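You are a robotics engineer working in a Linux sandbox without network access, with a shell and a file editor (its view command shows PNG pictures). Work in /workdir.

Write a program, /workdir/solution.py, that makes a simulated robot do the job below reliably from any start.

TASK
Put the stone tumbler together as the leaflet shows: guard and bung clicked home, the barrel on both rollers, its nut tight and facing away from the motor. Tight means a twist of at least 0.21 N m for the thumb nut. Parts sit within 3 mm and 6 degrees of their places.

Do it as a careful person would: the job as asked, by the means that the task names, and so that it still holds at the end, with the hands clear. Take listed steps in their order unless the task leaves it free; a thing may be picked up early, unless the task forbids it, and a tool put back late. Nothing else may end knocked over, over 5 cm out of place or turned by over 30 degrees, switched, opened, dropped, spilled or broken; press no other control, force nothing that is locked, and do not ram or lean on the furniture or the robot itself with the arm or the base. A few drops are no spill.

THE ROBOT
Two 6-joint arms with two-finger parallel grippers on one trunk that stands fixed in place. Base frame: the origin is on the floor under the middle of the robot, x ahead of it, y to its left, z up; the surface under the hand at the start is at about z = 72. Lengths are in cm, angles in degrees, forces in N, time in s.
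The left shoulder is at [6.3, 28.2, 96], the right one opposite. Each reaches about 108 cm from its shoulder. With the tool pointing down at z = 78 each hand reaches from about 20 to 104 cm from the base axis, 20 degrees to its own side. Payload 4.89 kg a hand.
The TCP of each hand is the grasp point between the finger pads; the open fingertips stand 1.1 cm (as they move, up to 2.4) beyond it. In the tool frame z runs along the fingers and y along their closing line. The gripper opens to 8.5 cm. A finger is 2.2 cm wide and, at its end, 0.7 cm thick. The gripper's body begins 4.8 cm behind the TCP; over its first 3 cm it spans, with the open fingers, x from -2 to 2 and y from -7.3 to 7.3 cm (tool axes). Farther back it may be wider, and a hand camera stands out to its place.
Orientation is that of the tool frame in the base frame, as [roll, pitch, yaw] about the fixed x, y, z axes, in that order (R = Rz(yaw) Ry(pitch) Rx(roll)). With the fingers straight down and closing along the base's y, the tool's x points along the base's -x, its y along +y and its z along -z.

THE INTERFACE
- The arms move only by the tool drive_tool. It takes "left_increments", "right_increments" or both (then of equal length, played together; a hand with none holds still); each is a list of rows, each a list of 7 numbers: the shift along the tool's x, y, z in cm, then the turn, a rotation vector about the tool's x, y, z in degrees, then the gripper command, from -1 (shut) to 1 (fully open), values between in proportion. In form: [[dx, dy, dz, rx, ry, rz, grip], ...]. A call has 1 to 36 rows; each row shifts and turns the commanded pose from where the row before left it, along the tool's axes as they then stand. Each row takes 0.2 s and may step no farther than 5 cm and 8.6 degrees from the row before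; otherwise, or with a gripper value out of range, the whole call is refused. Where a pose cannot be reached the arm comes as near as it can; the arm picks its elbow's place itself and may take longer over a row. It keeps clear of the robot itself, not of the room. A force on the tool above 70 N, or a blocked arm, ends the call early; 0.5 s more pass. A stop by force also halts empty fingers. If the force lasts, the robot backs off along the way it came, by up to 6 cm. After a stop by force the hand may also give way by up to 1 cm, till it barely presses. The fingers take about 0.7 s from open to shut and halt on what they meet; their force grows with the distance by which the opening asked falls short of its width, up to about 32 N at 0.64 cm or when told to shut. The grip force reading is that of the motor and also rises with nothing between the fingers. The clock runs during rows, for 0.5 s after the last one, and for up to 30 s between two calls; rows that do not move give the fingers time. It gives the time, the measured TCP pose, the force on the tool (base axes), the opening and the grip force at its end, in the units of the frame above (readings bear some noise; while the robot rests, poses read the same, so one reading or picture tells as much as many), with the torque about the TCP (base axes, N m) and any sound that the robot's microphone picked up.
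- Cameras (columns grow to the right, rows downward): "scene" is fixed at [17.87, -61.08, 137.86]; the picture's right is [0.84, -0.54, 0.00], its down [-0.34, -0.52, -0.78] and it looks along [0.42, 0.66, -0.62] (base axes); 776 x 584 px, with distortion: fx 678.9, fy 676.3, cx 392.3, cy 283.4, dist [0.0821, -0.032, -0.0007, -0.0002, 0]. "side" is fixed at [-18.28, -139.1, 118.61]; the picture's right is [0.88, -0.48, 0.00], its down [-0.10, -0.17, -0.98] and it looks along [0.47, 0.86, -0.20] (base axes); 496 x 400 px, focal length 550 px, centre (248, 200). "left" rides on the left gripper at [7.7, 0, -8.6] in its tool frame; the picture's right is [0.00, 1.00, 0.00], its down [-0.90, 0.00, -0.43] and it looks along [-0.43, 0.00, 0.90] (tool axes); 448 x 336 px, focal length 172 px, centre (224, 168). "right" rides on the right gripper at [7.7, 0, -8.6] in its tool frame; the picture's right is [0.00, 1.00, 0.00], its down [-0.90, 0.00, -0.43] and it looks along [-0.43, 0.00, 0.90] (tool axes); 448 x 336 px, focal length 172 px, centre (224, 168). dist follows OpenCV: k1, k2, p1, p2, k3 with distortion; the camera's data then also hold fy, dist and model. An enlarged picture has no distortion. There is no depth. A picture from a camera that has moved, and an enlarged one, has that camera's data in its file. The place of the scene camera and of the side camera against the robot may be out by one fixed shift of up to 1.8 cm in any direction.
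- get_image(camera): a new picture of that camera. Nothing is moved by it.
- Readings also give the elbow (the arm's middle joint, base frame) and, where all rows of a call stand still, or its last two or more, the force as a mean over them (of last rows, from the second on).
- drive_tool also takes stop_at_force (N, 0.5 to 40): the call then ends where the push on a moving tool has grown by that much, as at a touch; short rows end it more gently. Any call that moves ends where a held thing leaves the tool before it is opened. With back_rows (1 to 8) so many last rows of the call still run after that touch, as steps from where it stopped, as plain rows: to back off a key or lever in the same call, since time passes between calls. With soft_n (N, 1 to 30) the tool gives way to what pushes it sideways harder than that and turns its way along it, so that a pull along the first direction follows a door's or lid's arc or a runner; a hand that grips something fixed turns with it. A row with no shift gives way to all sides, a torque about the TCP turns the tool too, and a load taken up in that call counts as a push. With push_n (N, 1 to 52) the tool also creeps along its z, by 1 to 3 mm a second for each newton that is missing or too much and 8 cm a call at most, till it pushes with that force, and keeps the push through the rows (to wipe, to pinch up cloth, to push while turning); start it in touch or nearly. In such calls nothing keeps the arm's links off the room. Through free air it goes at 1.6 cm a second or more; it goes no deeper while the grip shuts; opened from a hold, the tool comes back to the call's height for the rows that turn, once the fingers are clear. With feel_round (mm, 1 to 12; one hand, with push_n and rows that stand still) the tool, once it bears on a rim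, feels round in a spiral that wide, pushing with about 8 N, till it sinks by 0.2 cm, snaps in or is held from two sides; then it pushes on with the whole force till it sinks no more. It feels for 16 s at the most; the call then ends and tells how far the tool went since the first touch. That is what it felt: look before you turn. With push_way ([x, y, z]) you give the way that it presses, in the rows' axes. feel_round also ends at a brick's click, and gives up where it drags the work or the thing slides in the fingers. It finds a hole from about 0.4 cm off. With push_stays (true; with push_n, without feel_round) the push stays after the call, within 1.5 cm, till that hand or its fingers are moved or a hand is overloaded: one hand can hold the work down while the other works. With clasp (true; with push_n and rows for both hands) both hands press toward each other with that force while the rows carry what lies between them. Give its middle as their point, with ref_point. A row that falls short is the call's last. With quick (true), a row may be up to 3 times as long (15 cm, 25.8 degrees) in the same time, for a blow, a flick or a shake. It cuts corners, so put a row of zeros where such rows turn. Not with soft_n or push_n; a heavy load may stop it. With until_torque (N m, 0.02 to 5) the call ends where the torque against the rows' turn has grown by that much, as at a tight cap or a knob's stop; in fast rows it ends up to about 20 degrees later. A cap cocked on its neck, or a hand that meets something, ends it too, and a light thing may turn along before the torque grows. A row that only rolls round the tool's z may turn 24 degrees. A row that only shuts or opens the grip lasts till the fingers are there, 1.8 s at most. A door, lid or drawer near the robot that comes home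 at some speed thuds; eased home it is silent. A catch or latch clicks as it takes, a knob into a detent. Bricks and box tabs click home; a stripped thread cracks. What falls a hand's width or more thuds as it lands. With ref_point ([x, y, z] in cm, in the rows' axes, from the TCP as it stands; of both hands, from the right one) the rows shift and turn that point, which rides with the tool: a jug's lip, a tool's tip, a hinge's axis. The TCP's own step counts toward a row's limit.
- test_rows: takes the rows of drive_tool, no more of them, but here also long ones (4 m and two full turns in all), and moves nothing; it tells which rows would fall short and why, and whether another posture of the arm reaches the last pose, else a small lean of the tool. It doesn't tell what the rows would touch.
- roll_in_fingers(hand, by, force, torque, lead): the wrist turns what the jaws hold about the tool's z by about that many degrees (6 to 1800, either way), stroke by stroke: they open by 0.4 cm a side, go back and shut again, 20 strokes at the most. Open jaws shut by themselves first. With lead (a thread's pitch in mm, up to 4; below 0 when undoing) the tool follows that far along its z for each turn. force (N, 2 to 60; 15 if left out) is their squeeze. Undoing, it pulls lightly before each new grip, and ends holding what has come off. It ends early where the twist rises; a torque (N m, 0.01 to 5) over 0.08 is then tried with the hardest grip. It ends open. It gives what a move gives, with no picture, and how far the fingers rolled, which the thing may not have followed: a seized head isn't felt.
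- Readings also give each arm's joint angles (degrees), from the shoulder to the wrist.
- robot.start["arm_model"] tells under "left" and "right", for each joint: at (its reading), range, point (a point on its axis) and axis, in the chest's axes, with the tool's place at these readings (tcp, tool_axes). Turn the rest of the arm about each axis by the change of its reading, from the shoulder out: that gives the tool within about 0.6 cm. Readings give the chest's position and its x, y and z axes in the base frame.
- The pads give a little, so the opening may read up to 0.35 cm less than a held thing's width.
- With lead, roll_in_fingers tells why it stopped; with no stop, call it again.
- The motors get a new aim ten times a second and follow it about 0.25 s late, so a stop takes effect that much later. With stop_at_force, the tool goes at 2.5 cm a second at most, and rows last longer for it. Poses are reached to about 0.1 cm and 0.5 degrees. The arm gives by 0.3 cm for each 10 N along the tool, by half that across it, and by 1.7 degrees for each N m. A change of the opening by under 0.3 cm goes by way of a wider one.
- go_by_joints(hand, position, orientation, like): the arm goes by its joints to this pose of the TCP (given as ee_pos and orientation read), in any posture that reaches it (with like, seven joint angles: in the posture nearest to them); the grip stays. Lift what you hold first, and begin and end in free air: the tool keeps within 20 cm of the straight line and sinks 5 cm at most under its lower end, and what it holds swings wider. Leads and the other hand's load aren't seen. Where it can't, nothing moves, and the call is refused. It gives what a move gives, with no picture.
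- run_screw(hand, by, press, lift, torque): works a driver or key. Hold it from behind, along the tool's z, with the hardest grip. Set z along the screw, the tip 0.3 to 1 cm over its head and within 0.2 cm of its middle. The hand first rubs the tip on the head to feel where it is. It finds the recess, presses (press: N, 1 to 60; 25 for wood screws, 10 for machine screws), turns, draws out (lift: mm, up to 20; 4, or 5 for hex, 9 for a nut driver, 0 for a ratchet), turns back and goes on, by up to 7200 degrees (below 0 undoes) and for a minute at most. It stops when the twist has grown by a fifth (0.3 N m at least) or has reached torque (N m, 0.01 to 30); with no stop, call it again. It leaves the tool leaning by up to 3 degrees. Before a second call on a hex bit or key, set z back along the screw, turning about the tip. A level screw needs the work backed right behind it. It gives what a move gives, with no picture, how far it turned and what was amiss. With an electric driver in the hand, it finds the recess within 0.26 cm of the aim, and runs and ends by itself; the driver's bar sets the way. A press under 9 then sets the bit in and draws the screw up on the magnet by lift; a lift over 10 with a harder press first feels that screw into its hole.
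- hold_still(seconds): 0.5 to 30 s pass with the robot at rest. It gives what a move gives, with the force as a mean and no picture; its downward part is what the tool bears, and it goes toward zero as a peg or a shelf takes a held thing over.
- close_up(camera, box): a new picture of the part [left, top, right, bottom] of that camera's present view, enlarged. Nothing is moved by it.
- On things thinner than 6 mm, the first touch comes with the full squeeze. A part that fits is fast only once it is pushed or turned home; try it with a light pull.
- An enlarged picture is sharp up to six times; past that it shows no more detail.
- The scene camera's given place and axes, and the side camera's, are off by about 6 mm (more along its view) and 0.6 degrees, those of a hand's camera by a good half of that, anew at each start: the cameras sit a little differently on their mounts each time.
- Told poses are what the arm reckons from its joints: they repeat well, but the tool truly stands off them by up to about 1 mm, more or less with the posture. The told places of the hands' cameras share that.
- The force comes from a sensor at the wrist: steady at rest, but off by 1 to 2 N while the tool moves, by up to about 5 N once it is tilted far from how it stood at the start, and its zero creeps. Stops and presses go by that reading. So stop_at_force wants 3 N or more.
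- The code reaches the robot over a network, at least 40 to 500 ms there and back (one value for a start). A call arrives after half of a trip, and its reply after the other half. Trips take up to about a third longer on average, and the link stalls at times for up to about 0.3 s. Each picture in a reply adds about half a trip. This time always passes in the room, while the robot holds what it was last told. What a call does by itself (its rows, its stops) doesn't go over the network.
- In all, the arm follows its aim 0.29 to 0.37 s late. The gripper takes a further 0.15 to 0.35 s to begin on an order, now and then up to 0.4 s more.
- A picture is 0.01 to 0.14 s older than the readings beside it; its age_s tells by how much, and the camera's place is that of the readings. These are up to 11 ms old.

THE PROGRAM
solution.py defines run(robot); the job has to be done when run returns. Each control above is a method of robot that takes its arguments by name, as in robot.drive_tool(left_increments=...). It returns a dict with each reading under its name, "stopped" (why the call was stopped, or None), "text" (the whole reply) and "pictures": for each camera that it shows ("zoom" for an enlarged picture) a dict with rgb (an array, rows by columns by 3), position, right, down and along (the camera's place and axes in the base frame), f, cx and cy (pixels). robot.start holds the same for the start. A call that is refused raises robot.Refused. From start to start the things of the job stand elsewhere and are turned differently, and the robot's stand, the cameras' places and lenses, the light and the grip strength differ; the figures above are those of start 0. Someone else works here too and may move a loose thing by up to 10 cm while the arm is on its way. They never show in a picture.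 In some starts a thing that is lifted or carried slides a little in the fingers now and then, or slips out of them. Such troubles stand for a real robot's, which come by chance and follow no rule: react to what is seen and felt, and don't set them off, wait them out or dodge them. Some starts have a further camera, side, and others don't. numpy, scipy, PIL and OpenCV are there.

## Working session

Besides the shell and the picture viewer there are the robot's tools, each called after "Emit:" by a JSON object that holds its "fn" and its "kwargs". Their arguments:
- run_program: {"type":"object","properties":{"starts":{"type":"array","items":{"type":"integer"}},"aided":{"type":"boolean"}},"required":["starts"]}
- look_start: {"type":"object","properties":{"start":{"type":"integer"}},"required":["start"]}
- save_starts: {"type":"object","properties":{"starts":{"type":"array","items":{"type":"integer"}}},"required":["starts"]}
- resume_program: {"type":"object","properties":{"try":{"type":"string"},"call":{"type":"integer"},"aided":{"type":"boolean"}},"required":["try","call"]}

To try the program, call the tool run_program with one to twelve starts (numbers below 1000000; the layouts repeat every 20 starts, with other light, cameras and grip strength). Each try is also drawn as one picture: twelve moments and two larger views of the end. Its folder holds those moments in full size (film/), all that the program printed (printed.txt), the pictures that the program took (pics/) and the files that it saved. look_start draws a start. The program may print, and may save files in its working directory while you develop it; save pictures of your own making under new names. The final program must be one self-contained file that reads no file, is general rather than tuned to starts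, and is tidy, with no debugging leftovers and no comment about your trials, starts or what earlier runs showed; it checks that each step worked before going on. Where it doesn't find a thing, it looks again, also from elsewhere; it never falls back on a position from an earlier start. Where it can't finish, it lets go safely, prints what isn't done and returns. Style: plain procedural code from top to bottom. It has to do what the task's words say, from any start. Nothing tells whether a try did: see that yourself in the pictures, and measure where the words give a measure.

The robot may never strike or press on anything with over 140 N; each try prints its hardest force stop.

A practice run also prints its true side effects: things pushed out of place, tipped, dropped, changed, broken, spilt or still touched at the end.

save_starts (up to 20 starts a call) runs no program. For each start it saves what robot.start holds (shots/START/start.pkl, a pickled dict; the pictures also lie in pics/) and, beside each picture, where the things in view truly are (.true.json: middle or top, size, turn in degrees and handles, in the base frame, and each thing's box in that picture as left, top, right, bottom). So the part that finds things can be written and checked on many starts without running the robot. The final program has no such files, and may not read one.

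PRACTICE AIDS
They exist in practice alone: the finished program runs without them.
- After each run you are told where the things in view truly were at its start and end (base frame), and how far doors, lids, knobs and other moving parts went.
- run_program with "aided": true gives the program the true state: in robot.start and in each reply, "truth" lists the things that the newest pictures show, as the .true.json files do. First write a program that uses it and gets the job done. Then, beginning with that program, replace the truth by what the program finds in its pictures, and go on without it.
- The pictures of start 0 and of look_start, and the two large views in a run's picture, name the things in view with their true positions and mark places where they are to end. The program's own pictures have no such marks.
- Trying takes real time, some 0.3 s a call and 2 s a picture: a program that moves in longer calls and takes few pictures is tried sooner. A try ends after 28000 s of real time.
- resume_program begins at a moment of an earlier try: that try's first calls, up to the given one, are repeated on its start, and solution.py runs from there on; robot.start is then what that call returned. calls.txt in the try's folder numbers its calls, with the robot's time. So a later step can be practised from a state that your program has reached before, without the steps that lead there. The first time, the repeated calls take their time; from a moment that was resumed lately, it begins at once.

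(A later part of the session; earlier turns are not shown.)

```bash
cd /workdir; cat w/src/a_base.py w/src/c_motion.py w/src/f_handling.py
```

```text
"""Builds the stone tumbler in the leaflet's order: blocks, rollers, guard, barrel, bung, lid, nut.

Lengths are in cm and angles in degrees. A pose is a pair (position, rotation matrix).
Parts are found by colour and measured by fitting their edges in the hand cameras' pictures.
"""
import warnings
from functools import cache
from itertools import product

import cv2
import numpy as np
from scipy.optimize import least_squares
from scipy.spatial.transform import Rotation

warnings.filterwarnings("ignore", "Gimbal lock")

HANDS = ("left", "right")
UP = np.array([0.0, 0.0, 1.0])
EYE = np.eye(3)
DOWN = np.diag([-1.0, 1.0, -1.0])   # fingers down, camera on the robot's side
TABLE_Z = 72.0
UPPER_ARM, FOREARM = 42.5, 39.2
PARKS = {"left": np.array([34, 35, TABLE_Z + 34]), "right": np.array([34, -50, TABLE_Z + 34])}

state = {}                          # the robot, its last readings and all that has been measured


class Trouble(Exception):
    """A step that cannot be finished."""


# ---------------------------------------------------------------- poses

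def vec(*values):
    return np.array(values, float)


def turn(x=0.0, y=0.0, z=0.0):
    """The rotation matrix of a rotation vector."""
    return Rotation.from_rotvec([x, y, z], degrees=True).as_matrix()


def turn_between(first, second):
    """The rotation vector from one orientation to another, in the axes of the first."""
    return Rotation.from_matrix(first.T @ second).as_rotvec(degrees=True)


def compose(outer, inner):
    return outer[0] + outer[1] @ inner[0], outer[1] @ inner[1]


def inverse(pose):
    return -pose[1].T @ pose[0], pose[1].T


def shifted(pose, by):
    return pose[0] + by, pose[1]


def ahead(pose, distance):
    return pose[0] + distance * pose[1][:, 2], pose[1]


def heading(direction):
    return np.degrees(np.arctan2(direction[1], direction[0]))


def wrapped(angle, period=360.0):
    return (angle + period / 2) % period - period / 2


def angle_between(a, b):
    return np.degrees(np.arctan2(np.linalg.norm(np.cross(a, b)), a @ b))


# ---------------------------------------------------------------- moving the arms

def other_hand(hand):
    return HANDS[hand == "left"]


def tool(hand):
    readings = state["readings"]
    return (vec(*readings[hand + "_ee_pos"]),
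            Rotation.from_euler("xyz", readings[hand + "_orientation"], degrees=True).as_matrix())


def opening(hand):
    return state["readings"][hand + "_grip_width"]


def force(hand):
    return vec(*state["readings"][hand + "_contact_force"])


def twist(hand):
    return vec(*state["readings"][hand + "_moment"]) @ tool(hand)[1][:, 2]


def take_readings(readings):
    """Keeps a reply, counts the clicks in it and carries along what the hands hold."""
    state["readings"] = readings
    state["clicks"] += any(sound in str(readings.get("heard")) for sound in ("snap", "click"))
    for hand, (name, in_hand) in list(state["held"].items()):
        state["poses"][name] = compose(tool(hand), in_hand)
        if opening(hand) < 0.15 or f"({hand} hand): the held thing left" in str(readings["stopped"]):
            del state["held"][hand]
            raise Trouble(f"the {name} slipped out of the fingers")


def drive(hand, rows, **options):
    """Plays rows of six numbers with the hand's present grip. Tells why it stopped, if it did."""
    for first in range(0, len(rows), 36):
        increments = [[*map(float, row), state["grip"][hand]] for row in rows[first:first + 36]]
        take_readings(state["robot"].drive_tool(**{hand + "_increments": increments}, **options))
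        if state["readings"]["stopped"]:
            break
    return state["readings"]["stopped"]


def still(count):
    return [np.zeros(6)] * count


def rows_through(poses, pace=4.0, spin=8.0):
    """Rows along straight lines through the poses, starting and ending softly."""
    rows = []
    for (p0, r0), (p1, r1) in zip(poses, poses[1:]):
        rotation = turn_between(r0, r1)
        count = max(1, int(np.ceil(max(np.linalg.norm(p1 - p0) / pace, np.linalg.norm(rotation) / spin))))
        shares = np.ones(count) if count < 2 else np.r_[0.35, 0.65, np.ones(count - 2), 0.65, 0.35]
        for share in shares / count:
            rows.append(np.r_[r0.T @ (p1 - p0) * share, rotation * share])
            r0 = r0 @ turn(*rotation * share)
    return rows


def move(hand, *poses, pace=4.0, exact=False):
    """Moves through the poses and settles at the last; with exact, corrects what is left over."""
    for _ in range(4 if exact else 2):
        stopped = drive(hand, rows_through([tool(hand), *poses], pace) + still(2))
        if stopped:
            raise Trouble(f"the {hand} arm was stopped: {stopped}")
        poses = poses[-1:]
        off = np.linalg.norm(tool(hand)[0] - poses[0][0])
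        askew = np.linalg.norm(turn_between(tool(hand)[1], poses[0][1]))
        if off < (0.025 if exact else 0.25) and askew < (0.25 if exact else 1.0):
            break
    if off > 1.5:
        raise Trouble(f"the {hand} arm cannot reach {np.round(poses[0][0], 1)}")


def feel_to(hand, pose, limit=5.0, pace=0.15):
    """Goes slowly to a pose, unless it meets something. Tells how much of the way is left."""
    drive(hand, rows_through([tool(hand), pose], pace) + still(1), stop_at_force=limit)
    return np.linalg.norm(tool(hand)[0] - pose[0])


def back_off(hand, distance):
    """Draws the hand back along its fingers, as far as the arm lets it."""
    drive(hand, rows_through([tool(hand), ahead(tool(hand), -distance)], 1.0) + still(2))


def let_go(hand, width, distance=6.0):
    state["held"].pop(hand, None)
    set_opening(hand, width)
    back_off(hand, distance)


def set_grip(hand, width):
    """Sets the opening that the next rows ask for."""
    state["grip"][hand] = float(np.clip(width / 4.25 - 1, -1, 1))


def set_opening(hand, width):
    set_grip(hand, width)
    drive(hand, still(1))
    drive(hand, still(2))


def arm_at(hand, pose):
    """The arm's posture at a tool pose: the heading of its plane, its stretch, the wrist's bend and roll, and its joints."""
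    x, _, z = pose[1].T
    shoulder, wrist, offset = state["shoulder"][hand], pose[0] - 24.2 * z, 13.4 if hand == "right" else -13.4
    span = (wrist - shoulder)[:2]
    bearing = heading(span) - np.degrees(np.arcsin(np.clip(offset / np.linalg.norm(span), -1, 1)))
    normal = turn(z=bearing)[:, 1]
    link = np.cross(z, normal) / max(np.linalg.norm(np.cross(z, normal)), 1e-6)
    line_of_arm = wrist - 10 * link - offset * normal - shoulder
    stretch = np.linalg.norm(line_of_arm)
    rise = np.degrees(np.arccos(np.clip((UPPER_ARM ** 2 + stretch ** 2 - FOREARM ** 2) / (2 * UPPER_ARM * stretch), -1, 1)))
    elbow = shoulder + UPPER_ARM / stretch * turn(*-rise * normal) @ line_of_arm
    return {"bearing": bearing, "stretch": stretch, "bend": angle_between(z, normal),
            "roll": heading((-x @ link, x @ np.cross(z, link))),
            "joints": np.array([wrist, wrist - 10 * link, shoulder + line_of_arm, elbow])}


def reaches(hand, pose):
    """Tells whether the arm reaches a pose, with its joints clear of the table, the things on it and the other arm."""
    arm = arm_at(hand, pose)
    wrist, held = arm["joints"][0], [name for name, _ in state["held"].values()]
    return (15 < arm["stretch"] < 79 and abs(arm["roll"]) < 168 and 20 < arm["bend"] < 160
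            and np.linalg.norm((wrist - state["shoulder"][hand])[:2]) > 20 and wrist[0] > 18
            and min(np.linalg.norm((point - PARKS[other_hand(hand)])[:2]) for point in (pose[0], wrist)) > 18
            and arm["joints"][:, 2].min() > TABLE_Z + 8
            and clearance(arm["joints"][:3], held, 7.0) > 6 and clearance(arm["joints"][3:], held, 10.0) > 9)


def clearance(points, but=(), enough=3.0):
    """How near the points come to any known thing."""
    middle = (points.min(0) + points.max(0)) / 2
    size = np.linalg.norm(points - middle, axis=1).max()
    return min([distance_to(FORMS[name]["solids"], local(pose, points)).min()
                for name, pose in state["poses"].items() if name not in but
                and np.linalg.norm(middle_of(name) - middle) < size + FORMS[name]["radius"] + enough] + [enough])


def middle_of(name):
    return placed(state["poses"][name], FORMS[name]["middle"])


def way_over(hand, pose, height):
    """Up to a height, across and down to a pose.

    Where the hand leans far or has far to turn, it crosses upright and rolls the way that the wrist's range allows.
    """
    first, last = ((vec(*end[0][:2], max(end[0][2], height)), end[1]) for end in (tool(hand), pose))
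    rolls = arm_at(hand, first)["roll"], arm_at(hand, last)["roll"]
    shares = {share for share, end in ((0, first), (1, last)) if angle_between(end[1][:, 2], -UP) > 35}
    if shares or abs(rolls[0] - rolls[1]) > 120 or np.linalg.norm(turn_between(first[1], last[1])) > 100:
        shares |= {1 / 3, 2 / 3}
    way = [first]
    for share in sorted(shares):
        place = first[0] + share * (last[0] - first[0])
        way.append((place, turn(z=np.interp(share, (0, 1), rolls) + arm_at(hand, (place, DOWN))["bearing"]) @ DOWN))
    return way + [last]


def can_go(hand, *poses):
    """Asks the robot whether the arm can travel to a pose and on through more, with the other arm out of the way."""
    park(other_hand(hand))
    way = [tool(hand), *way_over(hand, poses[0], TABLE_Z + 20), *poses]
    rows = [[*map(float, local(start, end[0])), *map(float, turn_between(start[1], end[1])), state["grip"][hand]]
            for start, end in zip(way, way[1:])]
    return "fall short" not in state["robot"].test_rows(**{hand + "_increments": rows})["text"]


def travel(hand, pose, exact=False):
    """Goes to a pose over all that stands on the table, with the other arm out of the way."""
    park(other_hand(hand))
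    state["parked"].discard(hand)
    points, but = hand_skin(opening(hand))[::3], []
    if hand in state["held"]:
        name, in_hand = state["held"][hand]
        points, but = np.vstack([points, placed(in_hand, FORMS[name]["skin"])]), [name]
    near = np.linalg.norm((pose[0] - tool(hand)[0])[:2]) < 3 and np.linalg.norm(turn_between(tool(hand)[1], pose[1])) < 20
    lowest = 0 if near else TABLE_Z + 11.5 + points[:, 2].max()
    for height in max(lowest, min(pose[0][2], tool(hand)[0][2])) + np.arange(0, 30, 3):
        way = way_over(hand, pose, height)
        passed = [(p0 + share * (p1 - p0), r0 @ turn(*share * turn_between(r0, r1)))
                  for (p0, r0), (p1, r1) in zip(way, way[1:]) for share in np.linspace(0, 1, 16)]
        if all(clearance(placed(step, points), but) > 1.2 for step in passed):
            break
    move(hand, *way, pose, pace=3.0 if but else 4.0, exact=exact)


def park(hand):
    """Takes an arm out of the way; by its joints if it does not get there, or does so with its wrist turned over."""
    if hand in state["parked"]:
        return
    pose, joints = (PARKS[hand], DOWN), hand + "_joint angles"
    stopped = drive(hand, rows_through([tool(hand), *way_over(hand, pose, pose[0][2] - 4)]) + still(2))
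    if stopped:
        raise Trouble(f"the {hand} arm was stopped: {stopped}")
    if np.linalg.norm(tool(hand)[0] - pose[0]) > 3 or state["readings"][joints][5] < 0:
        note("by joints", hand, tool(hand)[0], state["readings"][joints])
        take_readings(state["robot"].go_by_joints(hand=hand, position=pose[0].tolist(), orientation=[180, 0, 180],
                                                  like=state["robot"].start[joints]))
    state["parked"].add(hand)


# ---------------------------------------------------------------- picking up

# How much wider than a part the fingers come down, and the room that they then want: at ease, with care, and squeezing in.
SPARES = (1.8, 0.3), (1.0, 0.17), (0.7, -0.25)
# Where a part may be pinched with a tilted hand: the height on its axis, axes whose y is the closing line, and the width.
PINCHES = {"barrel": [(10.3, EYE, 7.78)], "bung": [(0.95, EYE, 7.76)], "lid": [(2.4, EYE, 3.56)],
           "nut": [(1.4, EYE, 2.9), (0.6, EYE, 2.9)], "guard": [(3.5, turn(z=90), 6.2), (4.4, EYE, 2.9)],
           **dict.fromkeys(BLOCKS, [(1.6, turn(z=90), 2.4), (1.6, EYE, 1.6), (1.325, turn(x=90), 2.65)]),
           **dict.fromkeys(ROLLERS, [(along, turn(z=about), 2.2 if abs(along) < 6 else 0.8)
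                                     for along in (-7.8, -5, 0, 5, 7.8) for about in (-24, 0, 24)])}
# Where a part is pinched from its underside: off its axis by so much, with the fingertips so far in, and the width.
UNDERSIDES = {"bung": (0, 1.6, 7.76), "lid": (4.02, 0.65, 0.45), "nut": (0, 1.15, 2.9)}


def grips(name):
    """The tool poses, in a part's axes, in which it may be held, each with the width between the fingers."""
    if name in BLOCKS:
        return [((vec(0, 0, 1.1 + fingertip(width)), turn(z=yaw) @ DOWN), width)
                for yaw, width in ((90, 2.4), (-90, 2.4), (0, 1.6), (180, 1.6))]
    if name in ROLLERS:
        return [((vec(0.8 - fingertip(2.2), 0, 0), turn(y=90) @ turn(z=yaw)), 2.2) for yaw in (0, 180)]
    if name == "guard":
        return [((vec(0, -0.26, 5.05 + fingertip(1.6)), turn(z=yaw) @ DOWN), 1.6) for yaw in (90, -90)]
    aside, tips, width = {"barrel": (-4.05, 6.4, 0.9), "bung": (0, 1.17, 1.8), "lid": (0, 1.3, 3.56), "nut": (0, 0.45, 2.9)}[name]
    return [(compose((np.zeros(3), turn(z=yaw)), (vec(0, aside, tips + fingertip(width)), DOWN)), width)
            for yaw in range(0, 360, 15)]


def tilted_grips(name):
    """Grips from all round a part's closing lines, for a part that has toppled or is hemmed in."""
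    return [(ahead((height * UP, axes @ turn(z=half) @ DOWN @ turn(y=tilt)), depth - fingertip(width)), width)
            for height, axes, width in PINCHES[name] for half in (0, 180)
            for tilt in range(-180, 180, 15) for depth in (0.9, 0.45, 0.1, -0.3) if depth > 0.2 or name not in ROLLERS]


def underside_grips(name):
    """Grips along the axis of a round part that lies on its back."""
    aside, tips, width = UNDERSIDES[name]
    return [(compose((np.zeros(3), turn(z=yaw)), (vec(0, side, tips - fingertip(width)), EYE)), width)
            for yaw in range(0, 360, 15) for side in {-aside, aside}]


def off_table(pose, width, table):
    """Tells whether the hand keeps off the table: the fingers just, and the rest well."""
    points = hand_skin(width)
    return (placed(pose, points)[:, 2] - np.where(points[:, 2] < -3, 1.2, 0.15)).min() > table


def way_in_is_free(name, pose, width):
    """Tells whether the hand, opened to a width, keeps clear of other things as it comes along its fingers to a part."""
    return all(clearance(placed(ahead(pose, -back), hand_skin(width)), [name]) > 0.4 for back in (5, 8.5, 12))


def landing(name, in_hand, width):
    """The tool pose that sets a held part on the origin as nearly upright as may be, and by how much it then leans.

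    From a lean of 20 degrees each part falls onto its foot.
    """
    upright = in_hand[1] @ RESTS[name][0][0][2]
    tilt = heading((-upright[2], upright[0]))
    leans = (0, 10, 20, 45, 145) if name == "bung" else (0, 10, 20, 90, 110, 180)
    if abs(upright[1]) > 0.7:
        tilt, leans = 90, [90]
    for lean in leans:
        rotation = DOWN @ turn(y=tilt - np.copysign(lean, tilt))
        points = placed(in_hand, FORMS[name]["skin"]) @ rotation.T
        pose = -vec(*points.mean(0)[:2], points[:, 2].min()), rotation
        if rotation[2, 2] < -0.3 and off_table(pose, width, -0.3):
            return pose, lean
    return None, None


def choose_grip(name, hands, candidates, spares, goal=None):
    """The hand, grip and width that leave the most room at the part and at its goal, and the opening; or None."""
    ends = [state["poses"][name]] + ([goal] if goal else [])
    options = []
    for grip, width in candidates:
        tools = [compose(end, grip) for end in ends]
        if tools[0][1][2, 2] > -0.3 or not off_table(tools[0], width, min(state["table"].values()) - 0.1):
            continue
        lean = landing(name, inverse(grip), width)[1]
        if lean is None or width > 1 and distance_to(FORMS[name]["solids"], placed(grip, hand_skin(width + 0.3))).min() < 0:
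            continue
        aside, _, out = local(grip, FORMS[name]["middle"])
        missed = sum(np.linalg.norm(turn_between(tools[0][1], axes)) < 10 for axes in state["missed"])
        merit = 0.1 * width + 0.4 * (fingertip(width) - out) - 0.04 * abs(aside) - tools[0][1][2, 2] - lean / 45 - 0.3 * missed
        for rank, hand in enumerate(hands):
            if all(reaches(hand, pose) and reaches(hand, ahead(pose, -12)) for pose in tools):
                strain = max(abs(arm_at(hand, pose)["roll"]) for pose in tools) / 1000
                options.append((merit - strain - 0.3 * rank, hand, grip, width, tools))
    for spare, wanted in spares:
        roomy = []
        for merit, hand, grip, width, tools in options:
            wide = min(width + spare, 8.5)
            room = min(clearance(placed(pose, hand_skin(wide)), [name]) for pose in tools)
            if room > wanted:
                roomy.append((merit + min(room, 1.0) * (1 if room > 0.1 else 4), hand, grip, width, wide))
        for _, hand, grip, width, wide in sorted(roomy, key=lambda option: -option[0])[:40]:
            pose = compose(ends[0], grip)
            if way_in_is_free(name, pose, max(wide, 6.0)) and can_go(hand, ahead(pose, -12), pose):
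                return hand, grip, width, wide
    return None


def pick_up(name, hand, grip, width, wide):
    """Takes a part and lifts it, looking again on the way down. Tells whether it has it."""
    set_opening(hand, max(wide, 6.0))
    travel(hand, ahead(compose(state["poses"][name], grip), -12))
    if not still_there(hand, name, 1.0):
        return False
    move(hand, ahead(compose(state["poses"][name], grip), -5))
    if not still_there(hand, name, 0.4):
        return False
    pose = compose(state["poses"][name], grip)
    set_opening(hand, wide)
    move(hand, ahead(pose, -5))
    if feel_to(hand, pose, 6.0, 0.5) < 0.4:
        move(hand, pose, exact=True)
        set_opening(hand, 0)
        note("gripped", name, opening(hand), width, state["readings"][hand + "_finger_force"], angle_between(pose[1][:, 2], -UP))
        if -0.4 < opening(hand) - width < 0.35:
            state["held"][hand] = name, compose(inverse(tool(hand)), state["poses"][name])
            move(hand, shifted(tool(hand), 3 * UP), pace=1.0)
            return True
    state["missed"].append(pose[1])
    let_go(hand, wide)
    return False


def held_pose(form, pose, views, level):
    """The simplest of these that the pictures bear out: the part has stayed, slid out, drooped, slid anyhow, or swung."""
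    pads, axes = ahead(views[0]["tool"], 1.7)
    x, y, z = axes.T
    swings = [(pads + swing @ (pose[0] - pads), swing @ pose[1]) for swing in (turn(*y * a) for a in range(-30, 31, 3))]
    anyhow = grid(0.1, 1.4 * x, 0.1 * y, 1.4 * z)
    options = []
    for doubt, poses, shifts, leeway in ((0.0, [pose], grid(0.1), [0.3, 0.3, 0, 0.3, 0.3, 0.3]),
                                         (0.03, [pose], grid(0.1, 1.6 * z), [0.04, 0.3, 0.3, 0.3, 0.3, 0.3]),
                                         (0.06, [pose], grid(0.1), [0.3, 0.3, 0.3, 0.5, 5, 0.5]),
                                         (0.06, [pose], anyhow, [0.3, 0.3, 0.3, 0.3, 0.3, 0.3]),
                                         (0.12, swings, anyhow, [0.3, 0.3, 0.3, 0.5, 5, 0.5]))[3 * level:]:
        for start in [pose] + [search(form, poses, shifts, view, 0.1)[0] for view in views]:
            found, share = fit(form, start, views, leeway, axes)
            options.append((share - doubt, share, found))
    note("options", vec(*[option[1] for option in options]))
    return max(options, key=lambda option: option[0])[:0:-1]


def measure_held(hand):
    """Advances by 2.5 cm and measures how the part sits between the fingers, against two backgrounds."""
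    name = state["held"][hand][0]
    form = FORMS[name]
    first = look(hand, middle_of(name), form["radius"] + 1.0)
    move(hand, ahead(tool(hand), 2.5), pace=1.5)
    first.update(told=compose(tool(hand), compose(inverse(first["tool"]), first["told"])), tool=tool(hand))
    views = [look(hand, middle_of(name), form["radius"] + 1.0), first]
    pose, share = held_pose(form, state["poses"][name], views, tool(hand)[1][2, 2] > -0.5)
    note("held", name, local(tool(hand), pose[0]) - state["held"][hand][1][0], state["held"][hand][1][1] @ turn_between(state["poses"][name][1], pose[1]), share,
         show=(form, pose, views[0]))
    if share < 0.45:
        raise Trouble(f"the {name} is not to be made out between the fingers")
    state["poses"][name] = pose
    state["held"][hand] = name, compose(inverse(tool(hand)), pose)


def tool_for(hand, pose):
    """The tool pose that puts the held part at a pose."""
    return compose(pose, inverse(state["held"][hand][1]))


def free_places(name, hand):
    """Places on the table that both hands reach, by the room round them and their nearness."""
    places = GROUND[::5, ::5].reshape(-1, 3)
    room = np.min([distance_to(solids, local(where, places + UP)) for solids, where in screens(name)]
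                  + [places[:, 0] - max(state["table_edge"], 25), places[:, 1] + 52], axis=0)
    wish = np.minimum(room - FORMS[name]["radius"], 8) - 0.02 * np.linalg.norm(places - tool(hand)[0], axis=1)
    for index in np.argsort(-wish):
        if room[index] > min(FORMS[name]["radius"], 5) + 2 and all(
                reaches(either, (places[index] + lift * UP, DOWN)) for either in HANDS for lift in (3, 20)):
            yield vec(*places[index, :2], state["table"][hand])


def set_down(hand):
    """Stands the held part on a free place, as nearly upright as the grip allows."""
    name, in_hand = state["held"][hand]
    width = round(opening(hand), 1)
    over_origin = landing(name, in_hand, width)[0] or (vec(0, 0, 4), DOWN)
    points = np.vstack([hand_skin(width + 1.8), placed(in_hand, FORMS[name]["skin"])])
    for place in free_places(name, hand):
        for yaw in (0, 45, -45, 90, -90, 135, -135):
            pose = compose((place, turn(z=yaw)), over_origin)
            if (all(reaches(hand, near) for near in (pose, ahead(pose, -6), shifted(pose, 16 * UP)))
                    and clearance(placed(pose, points), [name]) > 1.5 and way_in_is_free(name, pose, width + 1.8)
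                    and can_go(hand, shifted(pose, 2.5 * UP), pose, ahead(pose, -6))):
                travel(hand, shifted(pose, 2.5 * UP))
                feel_to(hand, shifted(pose, -0.5 * UP), 3.5, 0.12)
                note("set down", name, tool(hand)[0] - pose[0], angle_between(pose[1][:, 2], -UP), yaw)
                let_go(hand, width + 1.8)
                return
    raise Trouble(f"there is no free place for the {name}")


def hand_over(giver):
    """Passes a part that is held by its underside to the other hand, whose fingers cross the giver's. Gives that hand."""
    name, taker = state["held"][giver][0], other_hand(giver)
    facing = {"left": turn(z=-45) @ turn(y=-75) @ DOWN, "right": turn(z=-45) @ turn(y=105) @ DOWN}
    travel(giver, (vec(45, -22, TABLE_Z + 29), facing[giver]))
    measure_held(giver)
    pose, width = min(((compose(state["poses"][name], grip), width) for grip, width in grips(name)),
                      key=lambda option: np.linalg.norm(turn_between(option[0][1], facing[taker] @ turn(z=90))))
    state["parked"].add(giver)
    try:
        set_opening(taker, width + 2.5)
        travel(taker, ahead(pose, -10))
        if feel_to(taker, pose, 4.0, 0.4) < 0.5:
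            set_opening(taker, 0)
    finally:
        state["parked"].discard(giver)
    note("handed", local(pose, tool(taker)[0]), opening(taker), force(taker), state["readings"]["stopped"])
    if abs(opening(taker) - width) > 0.4:
        let_go(taker, width + 2.5, 10)
        raise Trouble(f"the {taker} hand does not get hold of the {name}")
    state["held"][taker] = name, compose(inverse(tool(taker)), state["poses"][name])
    let_go(giver, opening(giver) + 1.8, 10)
    return taker


def put_aside(name):
    """Moves a part to a free place, righting it if it has toppled. Tells whether there was room to grip it."""
    on_back = name in UNDERSIDES and state["poses"][name][1][2, 2] < -0.3
    from_below = on_back and choose_grip(name, HANDS, underside_grips(name), SPARES)
    choice = (from_below or choose_grip(name, HANDS, grips(name), SPARES[:2])
              or choose_grip(name, HANDS, tilted_grips(name), SPARES))
    if choice and pick_up(name, *choice):
        set_down(hand_over(choice[0]) if from_below else choice[0])
    if choice:
        look_for(name)
    return bool(choice)


def loose_parts_by(form, pose, within):
    """The loose parts that lie within a distance of a shape, the nearest first."""
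    gaps = {name: distance_to(form["solids"], local(pose, placed(state["poses"][name], FORMS[name]["skin"]))).min()
            for name in PARTS if name in state["poses"] and name not in state["fitted"]}
    return [name for name in sorted(gaps, key=gaps.get) if gaps[name] < within]


def fetch(name, hands, goal=None):
    """Picks a part up in a grip that suits its goal, if need be by way of a free place. Tells with which hand."""
    state["missed"] = []
    if name not in state["poses"]:
        look_for(name)
    for _ in range(8):
        choice = choose_grip(name, hands, grips(name), SPARES[:2], goal)
        if choice and pick_up(name, *choice):
            return choice[0]
        if choice:
            look_for(name)
        elif not put_aside(name):
            if not any(put_aside(other) for other in loose_parts_by(FORMS[name], state["poses"][name], 7) if other != name):
                raise Trouble(f"there is no room to grip the {name}")
    raise Trouble(f"the {name} could not be picked up")
```

```bash
cd /workdir; cat runs/048_start206/log.txt | cut -c1-200 | sed -n '/== guard done/,$p' | head -120
```

```text
== guard done at call 798, clock 1401.8 real 1088
[805]      FRAME [53.5, 10.8, 76.7] -74.0
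[805] swung 18.00 6.32 [3.4 3.  0.3] [-0.85 -0.64 -0.78]
[806]      TRUTH geared roller  off [ 6.19  1.67 -0.06] at [57.5, 8.4, 77.6] yaw 16.0 tilt 90 (believed 90)
[806]      TRUTH plain roller  off [10.04  4.37 -4.56] at [67.8, 11.9, 73.1] yaw 179.0 tilt 90 (believed 90)
[811] frame located [-0.13  0.1  -0.  ] [-0.    0.   -0.51] 0.84
[811] bend 7.86
[817] match barrel [ 54.46 -11.    72.05] 0.00 0.61 0.95
[819] match barrel [ 54.47 -10.98  72.03] 0.00 0.59 0.90
[829] gripped barrel 1.04 0.90 35.70 0.00
[832]      TRUTH barrel in hand off [-3.67 -1.09 -0.91] at [59.3, -9.5, 91.4] yaw 44.0 tilt 39 (believed 88)
[833]      TRUTH barrel  off [ -6.43  -0.69 -18.07] at [53.5, -8.9, 77.0] yaw 81.0 tilt 0 (believed 88)
DROP barrel at [ 57.17 -13.13  95.17]
While fitting the barrel: dropped.
[841] frame located [ 0.02 -0.01  0.  ] [-0.    0.   -0.03] 0.82
[852] anyhow barrel [53.44 -8.9  77.06] 0.00 [0.91]
[852]   second
[854]      TRUTH barrel  off [ 0.06 -0.   -0.06] at [53.5, -8.9, 77.0] yaw 81.0 tilt 0 (believed 0)
[857] match barrel [53.45 -8.89 72.04] 0.00 0.61 0.93
[859] match barrel [53.45 -8.89 72.02] 0.00 0.59 0.90
[869] gripped barrel 1.04 0.90 36.30 0.00
[873]      TRUTH barrel in hand off [-0.28 -0.16  0.24] at [55.1, 4.5, 84.9] yaw 13.0 tilt 84 (believed 90)
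[879] options [0.27 0.41 0.39 0.31 0.94 0.94]
[879] held barrel [-0.79 -0.17  0.39] [-0.27 -6.21 -0.01] 0.94
While fitting the barrel: the barrel has swung in the fingers.
[880]      TRUTH barrel in hand off [-0.08  0.11 -0.22] at [55.8, 2.1, 84.8] yaw 13.0 tilt 84 (believed 84)
[886] set down barrel [-0.04 -0.08 -0.2 ] 6.21 0
[893] frame located [ 0.    0.02 -0.  ] [0.   0.   0.04] 0.83
[904] anyhow barrel [ 35.82 -31.99  77.05] 0.00 [0.95]
[904]   second
[909] match barrel [ 35.83 -32.    72.03] 0.00 0.63 0.96
[911] match barrel [ 35.85 -32.    72.01] 0.00 0.62 0.92
[921] gripped barrel 1.04 0.90 35.30 0.00
[922]      TRUTH barrel in hand off [ 0.02 -0.16  0.04] at [35.8, -32.1, 80.0] yaw 69.0 tilt 0 (believed 0)
[931] options [0.98 0.98 0.98 0.97 0.98 0.98]
[931] held barrel [-0.01 -0.29  0.15] [ 0.07 -0.04  0.  ] 0.98
[932]      TRUTH barrel in hand off [-0.05  0.1  -0.15] at [54.7, 6.5, 82.9] yaw 16.0 tilt 89 (believed 89)
[937] frame [-0.02 -0.   -0.  ] 0.74
[937] barrel from above [ 0.03 -0.08  0.12] 0.92
[942]      AXIAL {'geared roller': -0.26, 'barrel': 0.03}
[942] lowered [-1.3  -9.62 -0.08]
[943]      AXIAL {'geared roller': -0.16, 'barrel': 0.06}
[943]      TRUTH barrel  off [-0.83 -0.23 -1.64] at [53.7, 6.5, 81.3] yaw 18.0 tilt 89 (believed 90)
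[946] frame [ 0.01 -0.    0.  ] 0.80
[946] barrel from above [-0.17  0.03 -0.01] 0.25
While fitting the barrel: the barrel is not to be made out from above.
[947]      TRUTH barrel  off [-1.73 -0.53 -2.84] at [52.8, 6.2, 80.1] yaw 23.0 tilt 82 (believed 90)
[949]      AXIAL {'geared roller': -0.19, 'barrel': -1.05}
[949]      TRUTH block 4  off [-0.08 -0.1   0.14] at [53.5, -1.5, 77.2] yaw -74.0 tilt 13 (believed 0)
[949]      TRUTH block 3  off [ 0.18  0.   -0.06] at [59.9, 0.4, 77.0] yaw -73.0 tilt 6 (believed 0)
[949]      TRUTH barrel  off [-2.03 -1.73 -3.04] at [52.5, 5.0, 79.9] yaw 34.0 tilt 85 (believed 90)
[956] frame located [-0.01 -0.01  0.  ] [ 0.  -0.  -0.4] 0.62
[966] anyhow barrel [52.47  4.95 79.93] 85.10 [0.93]
[966]   second
[968]      TRUTH barrel  off [ 0.03  0.05 -0.03] at [52.5, 5.0, 79.9] yaw 34.0 tilt 85 (believed 85)
[971] match barrel [49.77  9.16 79.5 ] -57.28 0.60 0.92
[973] match barrel [49.83  9.18 79.51] -57.63 0.57 0.85
[982]      TRUTH block 3  off [ 0.28  0.07 -0.06] at [59.9, 0.4, 77.0] yaw -74.0 tilt 1 (believed 0)
[983] gripped barrel 7.69 7.78 35.90 4.90
[988] set down barrel [ 0.03  0.08 -0.16] 69.60 90
[989]      TRUTH barrel  off [-0.13 -1.8  -1.23] at [35.9, 6.2, 77.0] yaw -171.0 tilt 0 (believed 20)
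[1002] anyhow barrel [35.81  6.11 77.14] 0.00 [0.96]
[1002]   second
[1003]      TRUTH barrel  off [ 0.09  0.09 -0.14] at [35.9, 6.2, 77.0] yaw -171.0 tilt 0 (believed 0)
[1008] match barrel [35.83  6.19 72.12] 0.00 0.52 0.67
[1010] match barrel [35.82  6.21 72.1 ] 0.00 0.53 0.72
[1020] gripped barrel 1.04 0.90 36.20 0.00
[1021]      TRUTH barrel in hand off [-0.   -0.11  0.08] at [35.9, 6.1, 80.0] yaw -171.0 tilt 0 (believed 0)
[1022]      TRUTH barrel in hand off [-0.03 -0.12  0.67] at [56.9, -9.3, 90.6] yaw 143.0 tilt 0 (believed 0)
[1030] options [0.47 0.7  0.71 0.49 0.92 0.92]
[1030] held barrel [-0.23 -0.19  0.72] [-0.12 -1.45 -0.  ] 0.92
[1031]      TRUTH barrel in hand off [-0.04  0.08 -0.07] at [54.6, 6.6, 83.0] yaw 18.0 tilt 88 (believed 88)
[1036] frame [0.04 0.02 0.  ] 0.83
[1036] barrel from above [-0.1   0.02  0.03] 0.94
[1038]      AXIAL {'geared roller': -0.16, 'barrel': -0.06}
[1038]      TRUTH barrel  off [ 0.06 -0.1  -1.02] at [54.5, 6.6, 82.1] yaw 18.0 tilt 88 (believed 88)
[1038] lowered [ -1.17 -10.27   0.05]
[1039]      TRUTH barrel  off [-1.34 -0.   -2.52] at [53.1, 6.7, 80.6] yaw 48.0 tilt 75 (believed 88)
[1042] frame [ 0.02  0.01 -0.  ] 0.63
[1042] barrel from above [-0.18  0.06 -0.55] 0.21
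While fitting the barrel: the barrel is not to be made out from above.
[1043]      AXIAL {'geared roller': -0.16, 'barrel': -0.46}
[1043]      TRUTH barrel  off [-1.64 -1.   -3.02] at [52.8, 5.7, 80.1] yaw 36.0 tilt 83 (believed 88)
[1045]      AXIAL {'geared roller': -0.19, 'barrel': -1.17}
[1052] frame located [-0.07 -0.03  0.  ] [ 0.   -0.   -0.29] 0.57
[1062] anyhow barrel [52.51  4.88 80.01] 84.56 [0.91]
[1062]   second
[1064]      TRUTH barrel  off [ 0.09  0.02 -0.11] at [52.6, 4.9, 79.9] yaw 42.0 tilt 85 (believed 85)
[1067] match barrel [49.92  9.14 79.53] -58.45 0.58 0.89
[1069] match barrel [49.92  9.18 79.54] -58.73 0.59 0.90
[1078]      TRUTH block 4  off [ 0.   -0.18  0.24] at [53.4, -1.6, 77.3] yaw -73.0 tilt 23 (believed 0)
[1079] gripped barrel 7.76 7.78 35.50 5.44
[1080]      TRUTH block 4  off [ 0.   -0.08  0.14] at [53.4, -1.5, 77.2] yaw -74.0 tilt 18 (believed 0)
[1080]      TRUTH barrel in hand off [-0.04  0.07  0.17] at [52.6, 4.9, 82.9] yaw 39.0 tilt 86 (believed 85)
[1084] set down barrel [ 0.04  0.12 -0.08] 70.16 90
[1085]      TRUTH barrel  off [-0.05 -1.76 -1.3 ] at [36.0, 6.3, 77.0] yaw -116.0 tilt 0 (believed 20)
[1098] anyhow barrel [35.91  6.24 77.13] 0.00 [0.95]
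[1098]   second
[1099]      TRUTH barrel  off [ 0.09  0.06 -0.13] at [36.0, 6.3, 77.0] yaw -116.0 tilt 0 (believed 0)
[1104] match barrel [35.9   6.32 72.12] 0.00 0.53 0.73
[1106] match barrel [35.92  6.31 72.1 ] 0.00 0.51 0.70
[1116] gripped barrel 1.04 0.90 35.40 0.00
[1119]      TRUTH barrel in hand off [-0.02 -0.14  0.12] at [59.7, -8.4, 95.1] yaw -165.0 tilt 90 (believed 90)
[1126] options [0.97 0.97 0.97 0.97 0.97 0.97]
[1126] held barrel [ 0.03 -0.21  0.25] [ 0.06 -0.    0.  ] 0.97
[1127]      TRUTH barrel in hand off [-0.07  0.11 -0.11] at [54.6, 6.6, 82.9] yaw -165.0 tilt 90 (believed 90)
[1132] frame [0.05 0.02 0.  ] 0.61
[1132] barrel from above [-0.09 -0.06  0.1 ] 0.95
[1137]      AXIAL {'geared roller': -0.19, 'barrel': 0.03}
[1137]      TRUTH barrel  off [ 0.07 -0.03 -1.09] at [54.5, 6.7, 81.9] yaw -164.0 tilt 90 (believed 90)
[1137] lowered [-1.38 -9.64 -0.27]
[1138]      AXIAL {'geared roller': -0.16, 'barrel': 0.19}
[1138]      TRUTH barrel  off [-0.83 -0.13 -1.79] at [53.6, 6.6, 81.2] yaw -168.0 tilt 86 (believed 90)
[1140]      TRUTH barrel  off [-1.13 -0.03 -2.19] at [53.3, 6.7, 80.8] yaw -177.0 tilt 72 (believed 90)
[1141] frame [0.04 0.01 0.  ] 0.58
[1141] barrel from above [-0.15  0.02 -0.17] 0.22
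While fitting the barrel: the barrel is not to be made out from above.
[1142]      TRUTH barrel  off [-1.43 -1.03 -2.69] at [53.0, 5.7, 80.3] yaw -163.0 tilt 79 (believed 90)
[1144]      AXIAL {'geared roller': -0.19, 'barrel': -1.2}
[1144]      TRUTH block 4  off [ 0.1  -0.28  0.34] at [53.5, -1.7, 77.4] yaw -74.0 tilt 23 (believed 0)
```

```bash
cd /workdir; cat w/src/g_steps.py w/src/z_run.py
```

```text
# ---------------------------------------------------------------- the parts that go in from above

def place_of(name, hand="left"):
    return compose(frame_for(hand), PLACES[name])


def line_up(name, height, radius):
    """Fetches a part and holds it over its place. Gives the hand and the tool pose that has the part home."""
    hand = fetch(name, HANDS, place_of(name))
    travel(hand, shifted(tool_for(hand, place_of(name, hand)), (height + 2.5) * UP))
    measure_held(hand)
    if not sight_frame(look(hand, place_of(name, hand)[0] + 0.7 * UP, radius), 0.4):
        raise Trouble("the frame is not where it was")
    return hand, tool_for(hand, place_of(name, hand))


def short_of(hand, home):
    return -local(home, tool(hand)[0])[2]


def feel_home(hand, home, push, pace=0.1, spiral=4, within=0.35):
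    """Feels the held part into its place, searching round where it meets a rim. Tells whether it got there."""
    for _ in range(3):
        feel_to(hand, ahead(tool(hand), short_of(hand, home) + 0.5), 4.0, pace)
        note("lowered", local(home, tool(hand)[0]))
        for options in ({"push_n": 5}, {"push_n": push, "feel_round": spiral}):
            if short_of(hand, home) > within:
                drive(hand, still(5), **options)
                note("felt", options, local(home, tool(hand)[0]))
        if short_of(hand, home) <= within:
            return True
    return False


def click_home(hand, home):
    """Feels the held part into its place and presses harder and harder till it clicks. Tells whether it is fast."""
    clicks = state["clicks"]
    if not feel_home(hand, home, 8) and state["clicks"] == clicks:
        return False
    for options in ({"push_n": 8}, {"push_n": 12}, {"push_n": 12, "feel_round": 3}, {"push_n": 20}):
        if state["clicks"] == clicks:
            drive(hand, still(6), **options)
    return state["clicks"] > clicks or holds_fast(hand)


def holds_fast(hand):
    """Tells whether the held part resists a light pull."""
    drive(hand, still(5), push_n=1)
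    return feel_to(hand, ahead(tool(hand), -0.6), 3.5, 0.05) > 0.2


def check_seat(hand, name):
    """Lets go of a part and looks whether it sits in its place."""
    let_go(hand, opening(hand) + 1.5, 3)
    set_opening(hand, 6.5)
    back_off(hand, 6)
    state["poses"][name], views = place_of(name, hand), []
    for yaw in (60, -60, None):
        views.append(look(hand, middle_of(name), FORMS[name]["radius"] + 1.5))
        sight_frame(views[-1], 0.4)
        place = place_of(name, hand)
        pose, share = fit(FORMS[name], place, views, [0.3, 0.3, 0.1, 1, 1, 1], others=screens(name), reach=0.4)
        note("seat", name, pose[0] - place[0], turn_between(place[1], pose[1]), share, show=(FORMS[name], pose, views[-1]))
        if share > 0.55 and np.linalg.norm(pose[0] - place[0]) < 0.26:
            return
        aside = yaw and vantage(hand, middle_of(name), 24, yaw, -10)
        if aside:
            travel(hand, aside)
    raise Trouble(f"the {name} does not sit in its place")


def fit_block(name):
    hand, home = line_up(name, 4.8, 2.8)
    move(hand, shifted(home, 1.1 * UP), exact=True)
    if not feel_home(hand, home, 10, 0.08):
        raise Trouble(f"{name} does not go into its socket")
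    drive(hand, still(6), push_n=10)
    check_seat(hand, name)


def fit_roller(name):
    """The later work pushes toward the motor, so the geared roller is laid a little short of its place."""
    hand, home = line_up(name, 6.0, 10)
    home = shifted(home, -0.08 * (name == "geared roller") * state["poses"]["frame"][1][:, 1])
    move(hand, shifted(home, 2.5 * UP), exact=True)
    if not feel_home(hand, home, 6, spiral=2, within=0.7):
        raise Trouble(f"the {name} does not go into its bearings")
    check_seat(hand, name)


def fit_guard(name):
    """The guard ends close by the motor, so it keeps off it till it is past the motor's top."""
    hand, home = line_up(name, 8.3, 7)
    off_motor = -state["poses"]["frame"][1][:, 1]
    home = shifted(home, 0.08 * off_motor)
    move(hand, shifted(home, 7.2 * UP + 0.3 * off_motor), exact=True)
    if feel_to(hand, shifted(home, 5.5 * UP + 0.3 * off_motor), 4.0, 0.15) < 0.4:
        move(hand, shifted(home, 5.5 * UP), exact=True)
    if not click_home(hand, home):
        raise Trouble("the guard does not click home")
    check_seat(hand, name)


# ---------------------------------------------------------------- the job

def begin(robot):
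    start = robot.start
    chest = vec(*start["chest position"])
    state.update(robot=robot, readings=start, grip=dict.fromkeys(HANDS, 1.0),
                 shoulder={hand: chest + vec(*start["arm_model"][hand]["point"][0][:2], 0) for hand in HANDS},
                 mount_error={hand: (np.zeros(3), EYE) for hand in HANDS},
                 table=dict.fromkeys(HANDS, TABLE_Z), table_tint={},
                 poses={}, held={}, fitted=[], missed=[], parked=set(), clicks=0, steadying=False, level=False)
    state["wide_view"] = {hand: as_view(hand, start["pictures"][hand]) for hand in HANDS}
    state["mount"] = {hand: compose(inverse(tool(hand)), state["wide_view"][hand]["told"]) for hand in HANDS}


def clear_hands():
    """Takes both hands out of the work, and stands what they hold on the table."""
    for hand in HANDS[::-1]:
        if hand not in state["held"] and opening(hand) < 7:
            set_opening(hand, opening(hand) + 1.5)
        if hand == "left" and state["steadying"]:
            release_barrel()
        elif tool(hand)[0][2] < TABLE_Z + 20:
            back_off(hand, 5)
    park("left")
    if state["level"]:
        leave_level()
    park("right")
    for hand in list(state["held"]):
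        set_down(hand)


def attempt(name, step):
    """Does a step. After a mishap it looks for the frame and the part again, and begins anew."""
    for count in range(8):
        try:
            if count:
                clear_hands()
                if not locate_frame(1.0, 3) and not find_frame(overview()):
                    raise Trouble("the frame is not to be seen")
                look_for(name)
            step(name)
            state["fitted"].append(name)
            return
        except (Trouble, state["robot"].Refused) as trouble:
            print(f"While fitting the {name}: {trouble}.")
    raise Trouble(f"the {name} could not be fitted")


def withdraw():
    """Leaves both hands empty and clear of the work, as far as they can be moved."""
    for action in (clear_hands, clear_hands, lambda: park("left"), lambda: park("right")):
        try:
            action()
        except (Trouble, state["robot"].Refused) as trouble:
            print(f"While withdrawing: {trouble}.")


STEPS = {**dict.fromkeys(BLOCKS, fit_block), **dict.fromkeys(ROLLERS, fit_roller),
         "guard": fit_guard, "barrel": fit_barrel, "bung": fit_bung, "lid": fit_lid, "nut": fit_nut}


def run(robot):
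    begin(robot)
    try:
        survey()
        for name, step in STEPS.items():
            attempt(name, step)
        print("The tumbler is put together.")
    except (Trouble, robot.Refused) as trouble:
        print(f"Stopped: {trouble}. Not fitted: {', '.join(name for name in STEPS if name not in state['fitted'])}.")
    withdraw()
```

```bash
cd /workdir; cat runs/048_start206/log.txt | cut -c1-180 | sed -n '/== block 4 done/,/== guard done/p' | grep -v "options\|second" | head -120; sed -n '798,812p' runs/048_start206/calls.txt | cut -c1-200
```

```text
== block 4 done at call 419, clock 725.9 real 586
[424] match geared roller [58.34 42.75 74.63] 178.22 0.55 0.78
[426] match geared roller [58.32 42.75 74.63] 178.27 0.56 0.78
[436] gripped geared roller 2.20 2.20 36.10 0.00
[438]      TRUTH geared roller in hand off [7.26 0.19 8.04] at [52.8, 18.1, 78.0] yaw 41.0 tilt 63 (believed 90)
[439]      TRUTH geared roller  off [-0.64  7.2  -8.07] at [52.8, 18.1, 78.0] yaw 41.0 tilt 63 (believed 90)
DROP geared roller at [53.49  9.85 87.74]
While fitting the geared roller: dropped.
[446] frame located [-0.06 -0.02  0.  ] [-0.   -0.    0.11] 0.78
[456] anyhow geared roller [53.65 18.08 78.64] 116.96 [0.81]
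[456] gear [0.8  0.51]
[458]      TRUTH geared roller  off [ 0.13  0.02 -0.14] at [52.8, 18.1, 78.0] yaw 41.0 tilt 63 (believed 117)
[461] match geared roller [53.61 18.06 78.64] -179.79 0.54 0.82
[463] match geared roller [53.53 18.08 78.64] 179.66 0.52 0.84
[473] gripped geared roller 0.79 0.80 35.60 3.04
[474]      TRUTH geared roller in hand off [-0.32  0.03  0.03] at [52.9, 18.1, 81.0] yaw 42.0 tilt 63 (believed 117)
[476]      TRUTH geared roller in hand off [-0.43  0.05  0.06] at [38.4, 10.5, 76.2] yaw 133.0 tilt 89 (believed 90)
[477] set down geared roller [0.   0.07 0.13] 30.16 45
[478]      TRUTH geared roller  off [ 0.17  0.25 -0.68] at [38.4, 10.5, 73.4] yaw 140.0 tilt 92 (believed 90)
[490] anyhow geared roller [39.07 11.21 73.41] 92.36 [0.8]
[490] gear [0.06 0.87]
[495] match geared roller [39.11 11.19 73.42] -135.48 0.49 0.84
[497] match geared roller [39.1  11.22 73.42] -135.45 0.52 0.88
[507] gripped geared roller 2.16 2.20 35.30 2.36
[508]      TRUTH geared roller in hand off [-0.08 -0.07  0.05] at [38.4, 10.5, 76.4] yaw 140.0 tilt 92 (believed 88)
[509]      TRUTH geared roller in hand off [-0.04 -0.07  0.29] at [53.1, 8.0, 85.9] yaw -11.0 tilt 85 (believed 90)
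[512] held geared roller [-0.01 -0.13  0.16] [ 0.01 -5.04 -0.13] 0.91
[513] frame [ 0.05  0.04 -0.  ] 0.83
[514]      TRUTH geared roller in hand off [-0.    0.11  0.02] at [53.3, 8.0, 80.2] yaw 1.0 tilt 91 (believed 90)
[518] lowered [0.22 0.09 0.03]
[525] frame [-0.    0.01 -0.  ] 0.87
[525] seat geared roller [-0.    0.17  0.01] [-0.24  0.26  0.  ] 0.82
== geared roller done at call 525, clock 907.0 real 718
[530] match plain roller [58.12 36.27 74.63] 178.24 0.56 0.83
[532] match plain roller [58.16 36.27 74.62] 178.33 0.59 0.80
[542] gripped plain roller 2.20 2.20 35.40 0.00
[544]      TRUTH plain roller in hand off [ 3.99 -3.01  7.86] at [56.4, 11.7, 78.3] yaw 89.0 tilt 109 (believed 90)
[545]      TRUTH plain roller  off [-3.07  3.96 -7.86] at [56.5, 11.8, 78.3] yaw 89.0 tilt 109 (believed 90)
DROP plain roller at [59.58  7.89 87.83]
While fitting the plain roller: dropped.
[552] frame located [-0.02 -0.   -0.  ] [-0.    0.    0.12] 0.79
[562] anyhow plain roller [53.81  7.78 73.26] 90.00 [0.93]
[562] gear [0.22 0.37]
[569] anyhow plain roller [53.29  7.24 77.64] 90.61 [0.85]
[569] gear [0.46 0.09]
[576] anyhow plain roller [53.55  7.77 75.77] 85.07 [0.95]
[576] gear [0.35 0.24]
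[583] anyhow plain roller [53.29  7.28 77.51] 90.33 [0.85]
[583] gear [0.34 0.09]
[590] anyhow plain roller [53.43  7.63 76.26] 90.00 [0.92]
[590] gear [0.32 0.08]
[617] anyhow plain roller [53.8   7.77 73.26] 90.00 [0.9]
[617] gear [0.19 0.35]
[624] anyhow plain roller [53.31  7.27 77.47] 89.68 [0.86]
[624] gear [0.44 0.19]
[631] anyhow plain roller [53.31  7.26 77.48] 89.83 [0.9]
[631] gear [0.46 0.15]
[639] anyhow plain roller [ 49.68 -54.22  73.17] 90.00 [0.08]
[639] gear [0. 0.]
While fitting the plain roller: the plain roller is not to be seen.
[645] frame located [ 0.03  0.01 -0.  ] [0.   0.   0.03] 0.76
[672] anyhow plain roller [53.71  7.6  74.29] 89.77 [0.97]
[672] gear [0.27 0.31]
[679] anyhow plain roller [53.32  7.24 77.54] 89.38 [0.9]
[679] gear [0.46 0.12]
[686] anyhow plain roller [53.23  7.24 78.11] 96.12 [0.82]
[686] gear [0.24 0.13]
[688]      TRUTH plain roller  off [3.27 4.56 0.19] at [56.5, 11.8, 78.3] yaw 89.0 tilt 109 (believed 96)
[691] match plain roller [53.26  7.99 78.11] 89.98 0.45 0.73
[693] match plain roller [53.27  8.45 78.11] 89.96 0.48 0.64
[694]      TRUTH plain roller  off [3.23 3.35 0.19] at [56.5, 11.8, 78.3] yaw 89.0 tilt 109 (believed 96)
[703] gripped plain roller 2.20 2.20 35.80 6.12
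[704]      TRUTH geared roller  off [-0.02  0.2   2.94] at [53.2, 8.3, 80.6] yaw -1.0 tilt 90 (believed 90)
[704]      TRUTH plain roller in hand off [3.3  3.39 1.14] at [56.7, 11.6, 79.6] yaw 111.0 tilt 119 (believed 96)
[705]      TRUTH geared roller  off [ 6.38 -1.2   7.94] at [59.6, 6.9, 85.6] yaw 23.0 tilt 96 (believed 90)
[705]      TRUTH plain roller in hand off [ 4.94  8.22 13.02] at [67.8, 11.9, 73.1] yaw 179.0 tilt 90 (believed 90)
[707]      TRUTH geared roller  off [ 6.28 -1.2   5.44] at [59.5, 6.9, 83.1] yaw 23.0 tilt 96 (believed 90)
[707]      TRUTH plain roller in hand off [ 4.93  8.24 10.49] at [67.8, 11.9, 73.1] yaw 179.0 tilt 90 (believed 90)
[708] held plain roller [-1.17 -0.2   0.61] [0.   5.79 0.1 ] 0.83
[709] frame [ 0. -0.  0.] 0.83
[710]      TRUTH geared roller  off [6.58 0.1  2.54] at [59.8, 8.2, 80.2] yaw 2.0 tilt 91 (believed 90)
[710]      TRUTH plain roller in hand off [5.47 8.14 6.62] at [67.8, 11.9, 73.1] yaw 179.0 tilt 90 (believed 90)
[714]      TRUTH geared roller  off [ 6.48 -0.2  -0.06] at [59.7, 7.9, 77.6] yaw 0.0 tilt 90 (believed 90)
[714]      TRUTH plain roller in hand off [5.56 8.25 4.  ] at [67.8, 11.9, 73.1] yaw 179.0 tilt 90 (believed 90)
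[714] lowered [-0.25 -0.05  0.04]
[715]      TRUTH plain roller  off [ 8.23  5.15 -4.55] at [67.8, 11.9, 73.1] yaw 179.0 tilt 90 (believed 90)
[721] frame [ 0.01 -0.02 -0.  ] 0.88
[721] seat plain roller [-0.01 -0.02  0.03] [0.01 0.23 0.  ] 0.63
== plain roller done at call 721, clock 1269.7 real 1004
[726] match guard [43.48 24.87 72.16] 41.92 0.57 0.89
[728] match guard [43.53 24.82 72.15] 42.46 0.61 0.83
[738] gripped guard 1.60 1.60 36.30 0.00
[740]   drive_tool: None ['heard: thud']
[740]      TRUTH guard in hand off [ 3.68 -1.99 12.3 ] at [43.6, 24.8, 75.3] yaw -51.0 tilt 0 (believed 0)
[741]      TRUTH guard  off [ -3.49   2.3  -12.3 ] at [43.6, 24.8, 75.3] yaw -51.0 tilt 0 (believed 0)
DROP guard at [47.19 22.25 91.83]
While fitting the guard: dropped.
[748] frame located [-0.05  0.01  0.  ] [-0.   -0.   -0.16] 0.78
[758] anyhow guard [43.51 24.8  75.4 ] 0.00 [0.71]
[760]      TRUTH guard  off [ 0.09  0.   -0.1 ] at [43.6, 24.8, 75.3] yaw -51.0 tilt 0 (believed 0)
[763] match guard [43.49 24.81 72.15] 39.26 0.63 0.89
[765] match guard [43.49 24.83 72.14] 39.26 0.58 0.76
[774] gripped guard 1.60 1.60 35.70 0.00
[775]      TRUTH guard in hand off [-0.12 -0.07  0.12] at [43.5, 24.7, 78.2] yaw -51.0 tilt 0 (believed 0)
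[779] held guard [-0.17 -0.1   0.03] [-0.03 -1.2   0.02] 0.81
[780] frame [ 0.01 -0.01 -0.  ] 0.93
[791]   drive_tool: stopped in row 24 (left hand): the force on the tool changed by as much as was asked; the  ['heard: snap']
[791] lowered [0.08 0.05 0.01]
[798] frame [ 0.01  0.02 -0.  ] 0.94
[798] seat guard [ 0.03 -0.02 -0.  ] [ 0.15  0.06 -0.  ] 0.86
== guard done at call 798, clock 1401.8 real 1088
798 1401.8 s close_up
799 1403.3 s drive_tool
800 1404.5 s drive_tool
801 1408.9 s drive_tool
802 1412.8 s drive_tool
803 1415.0 s drive_tool
804 1416.2 s drive_tool
805 1421.9 s drive_tool
806 1423.3 s drive_tool
807 1424.4 s drive_tool
808 1427.2 s drive_tool
809 1427.2 s test_rows
810 1430.2 s drive_tool
811 1430.3 s close_up
812 1435.3 s drive_tool
```

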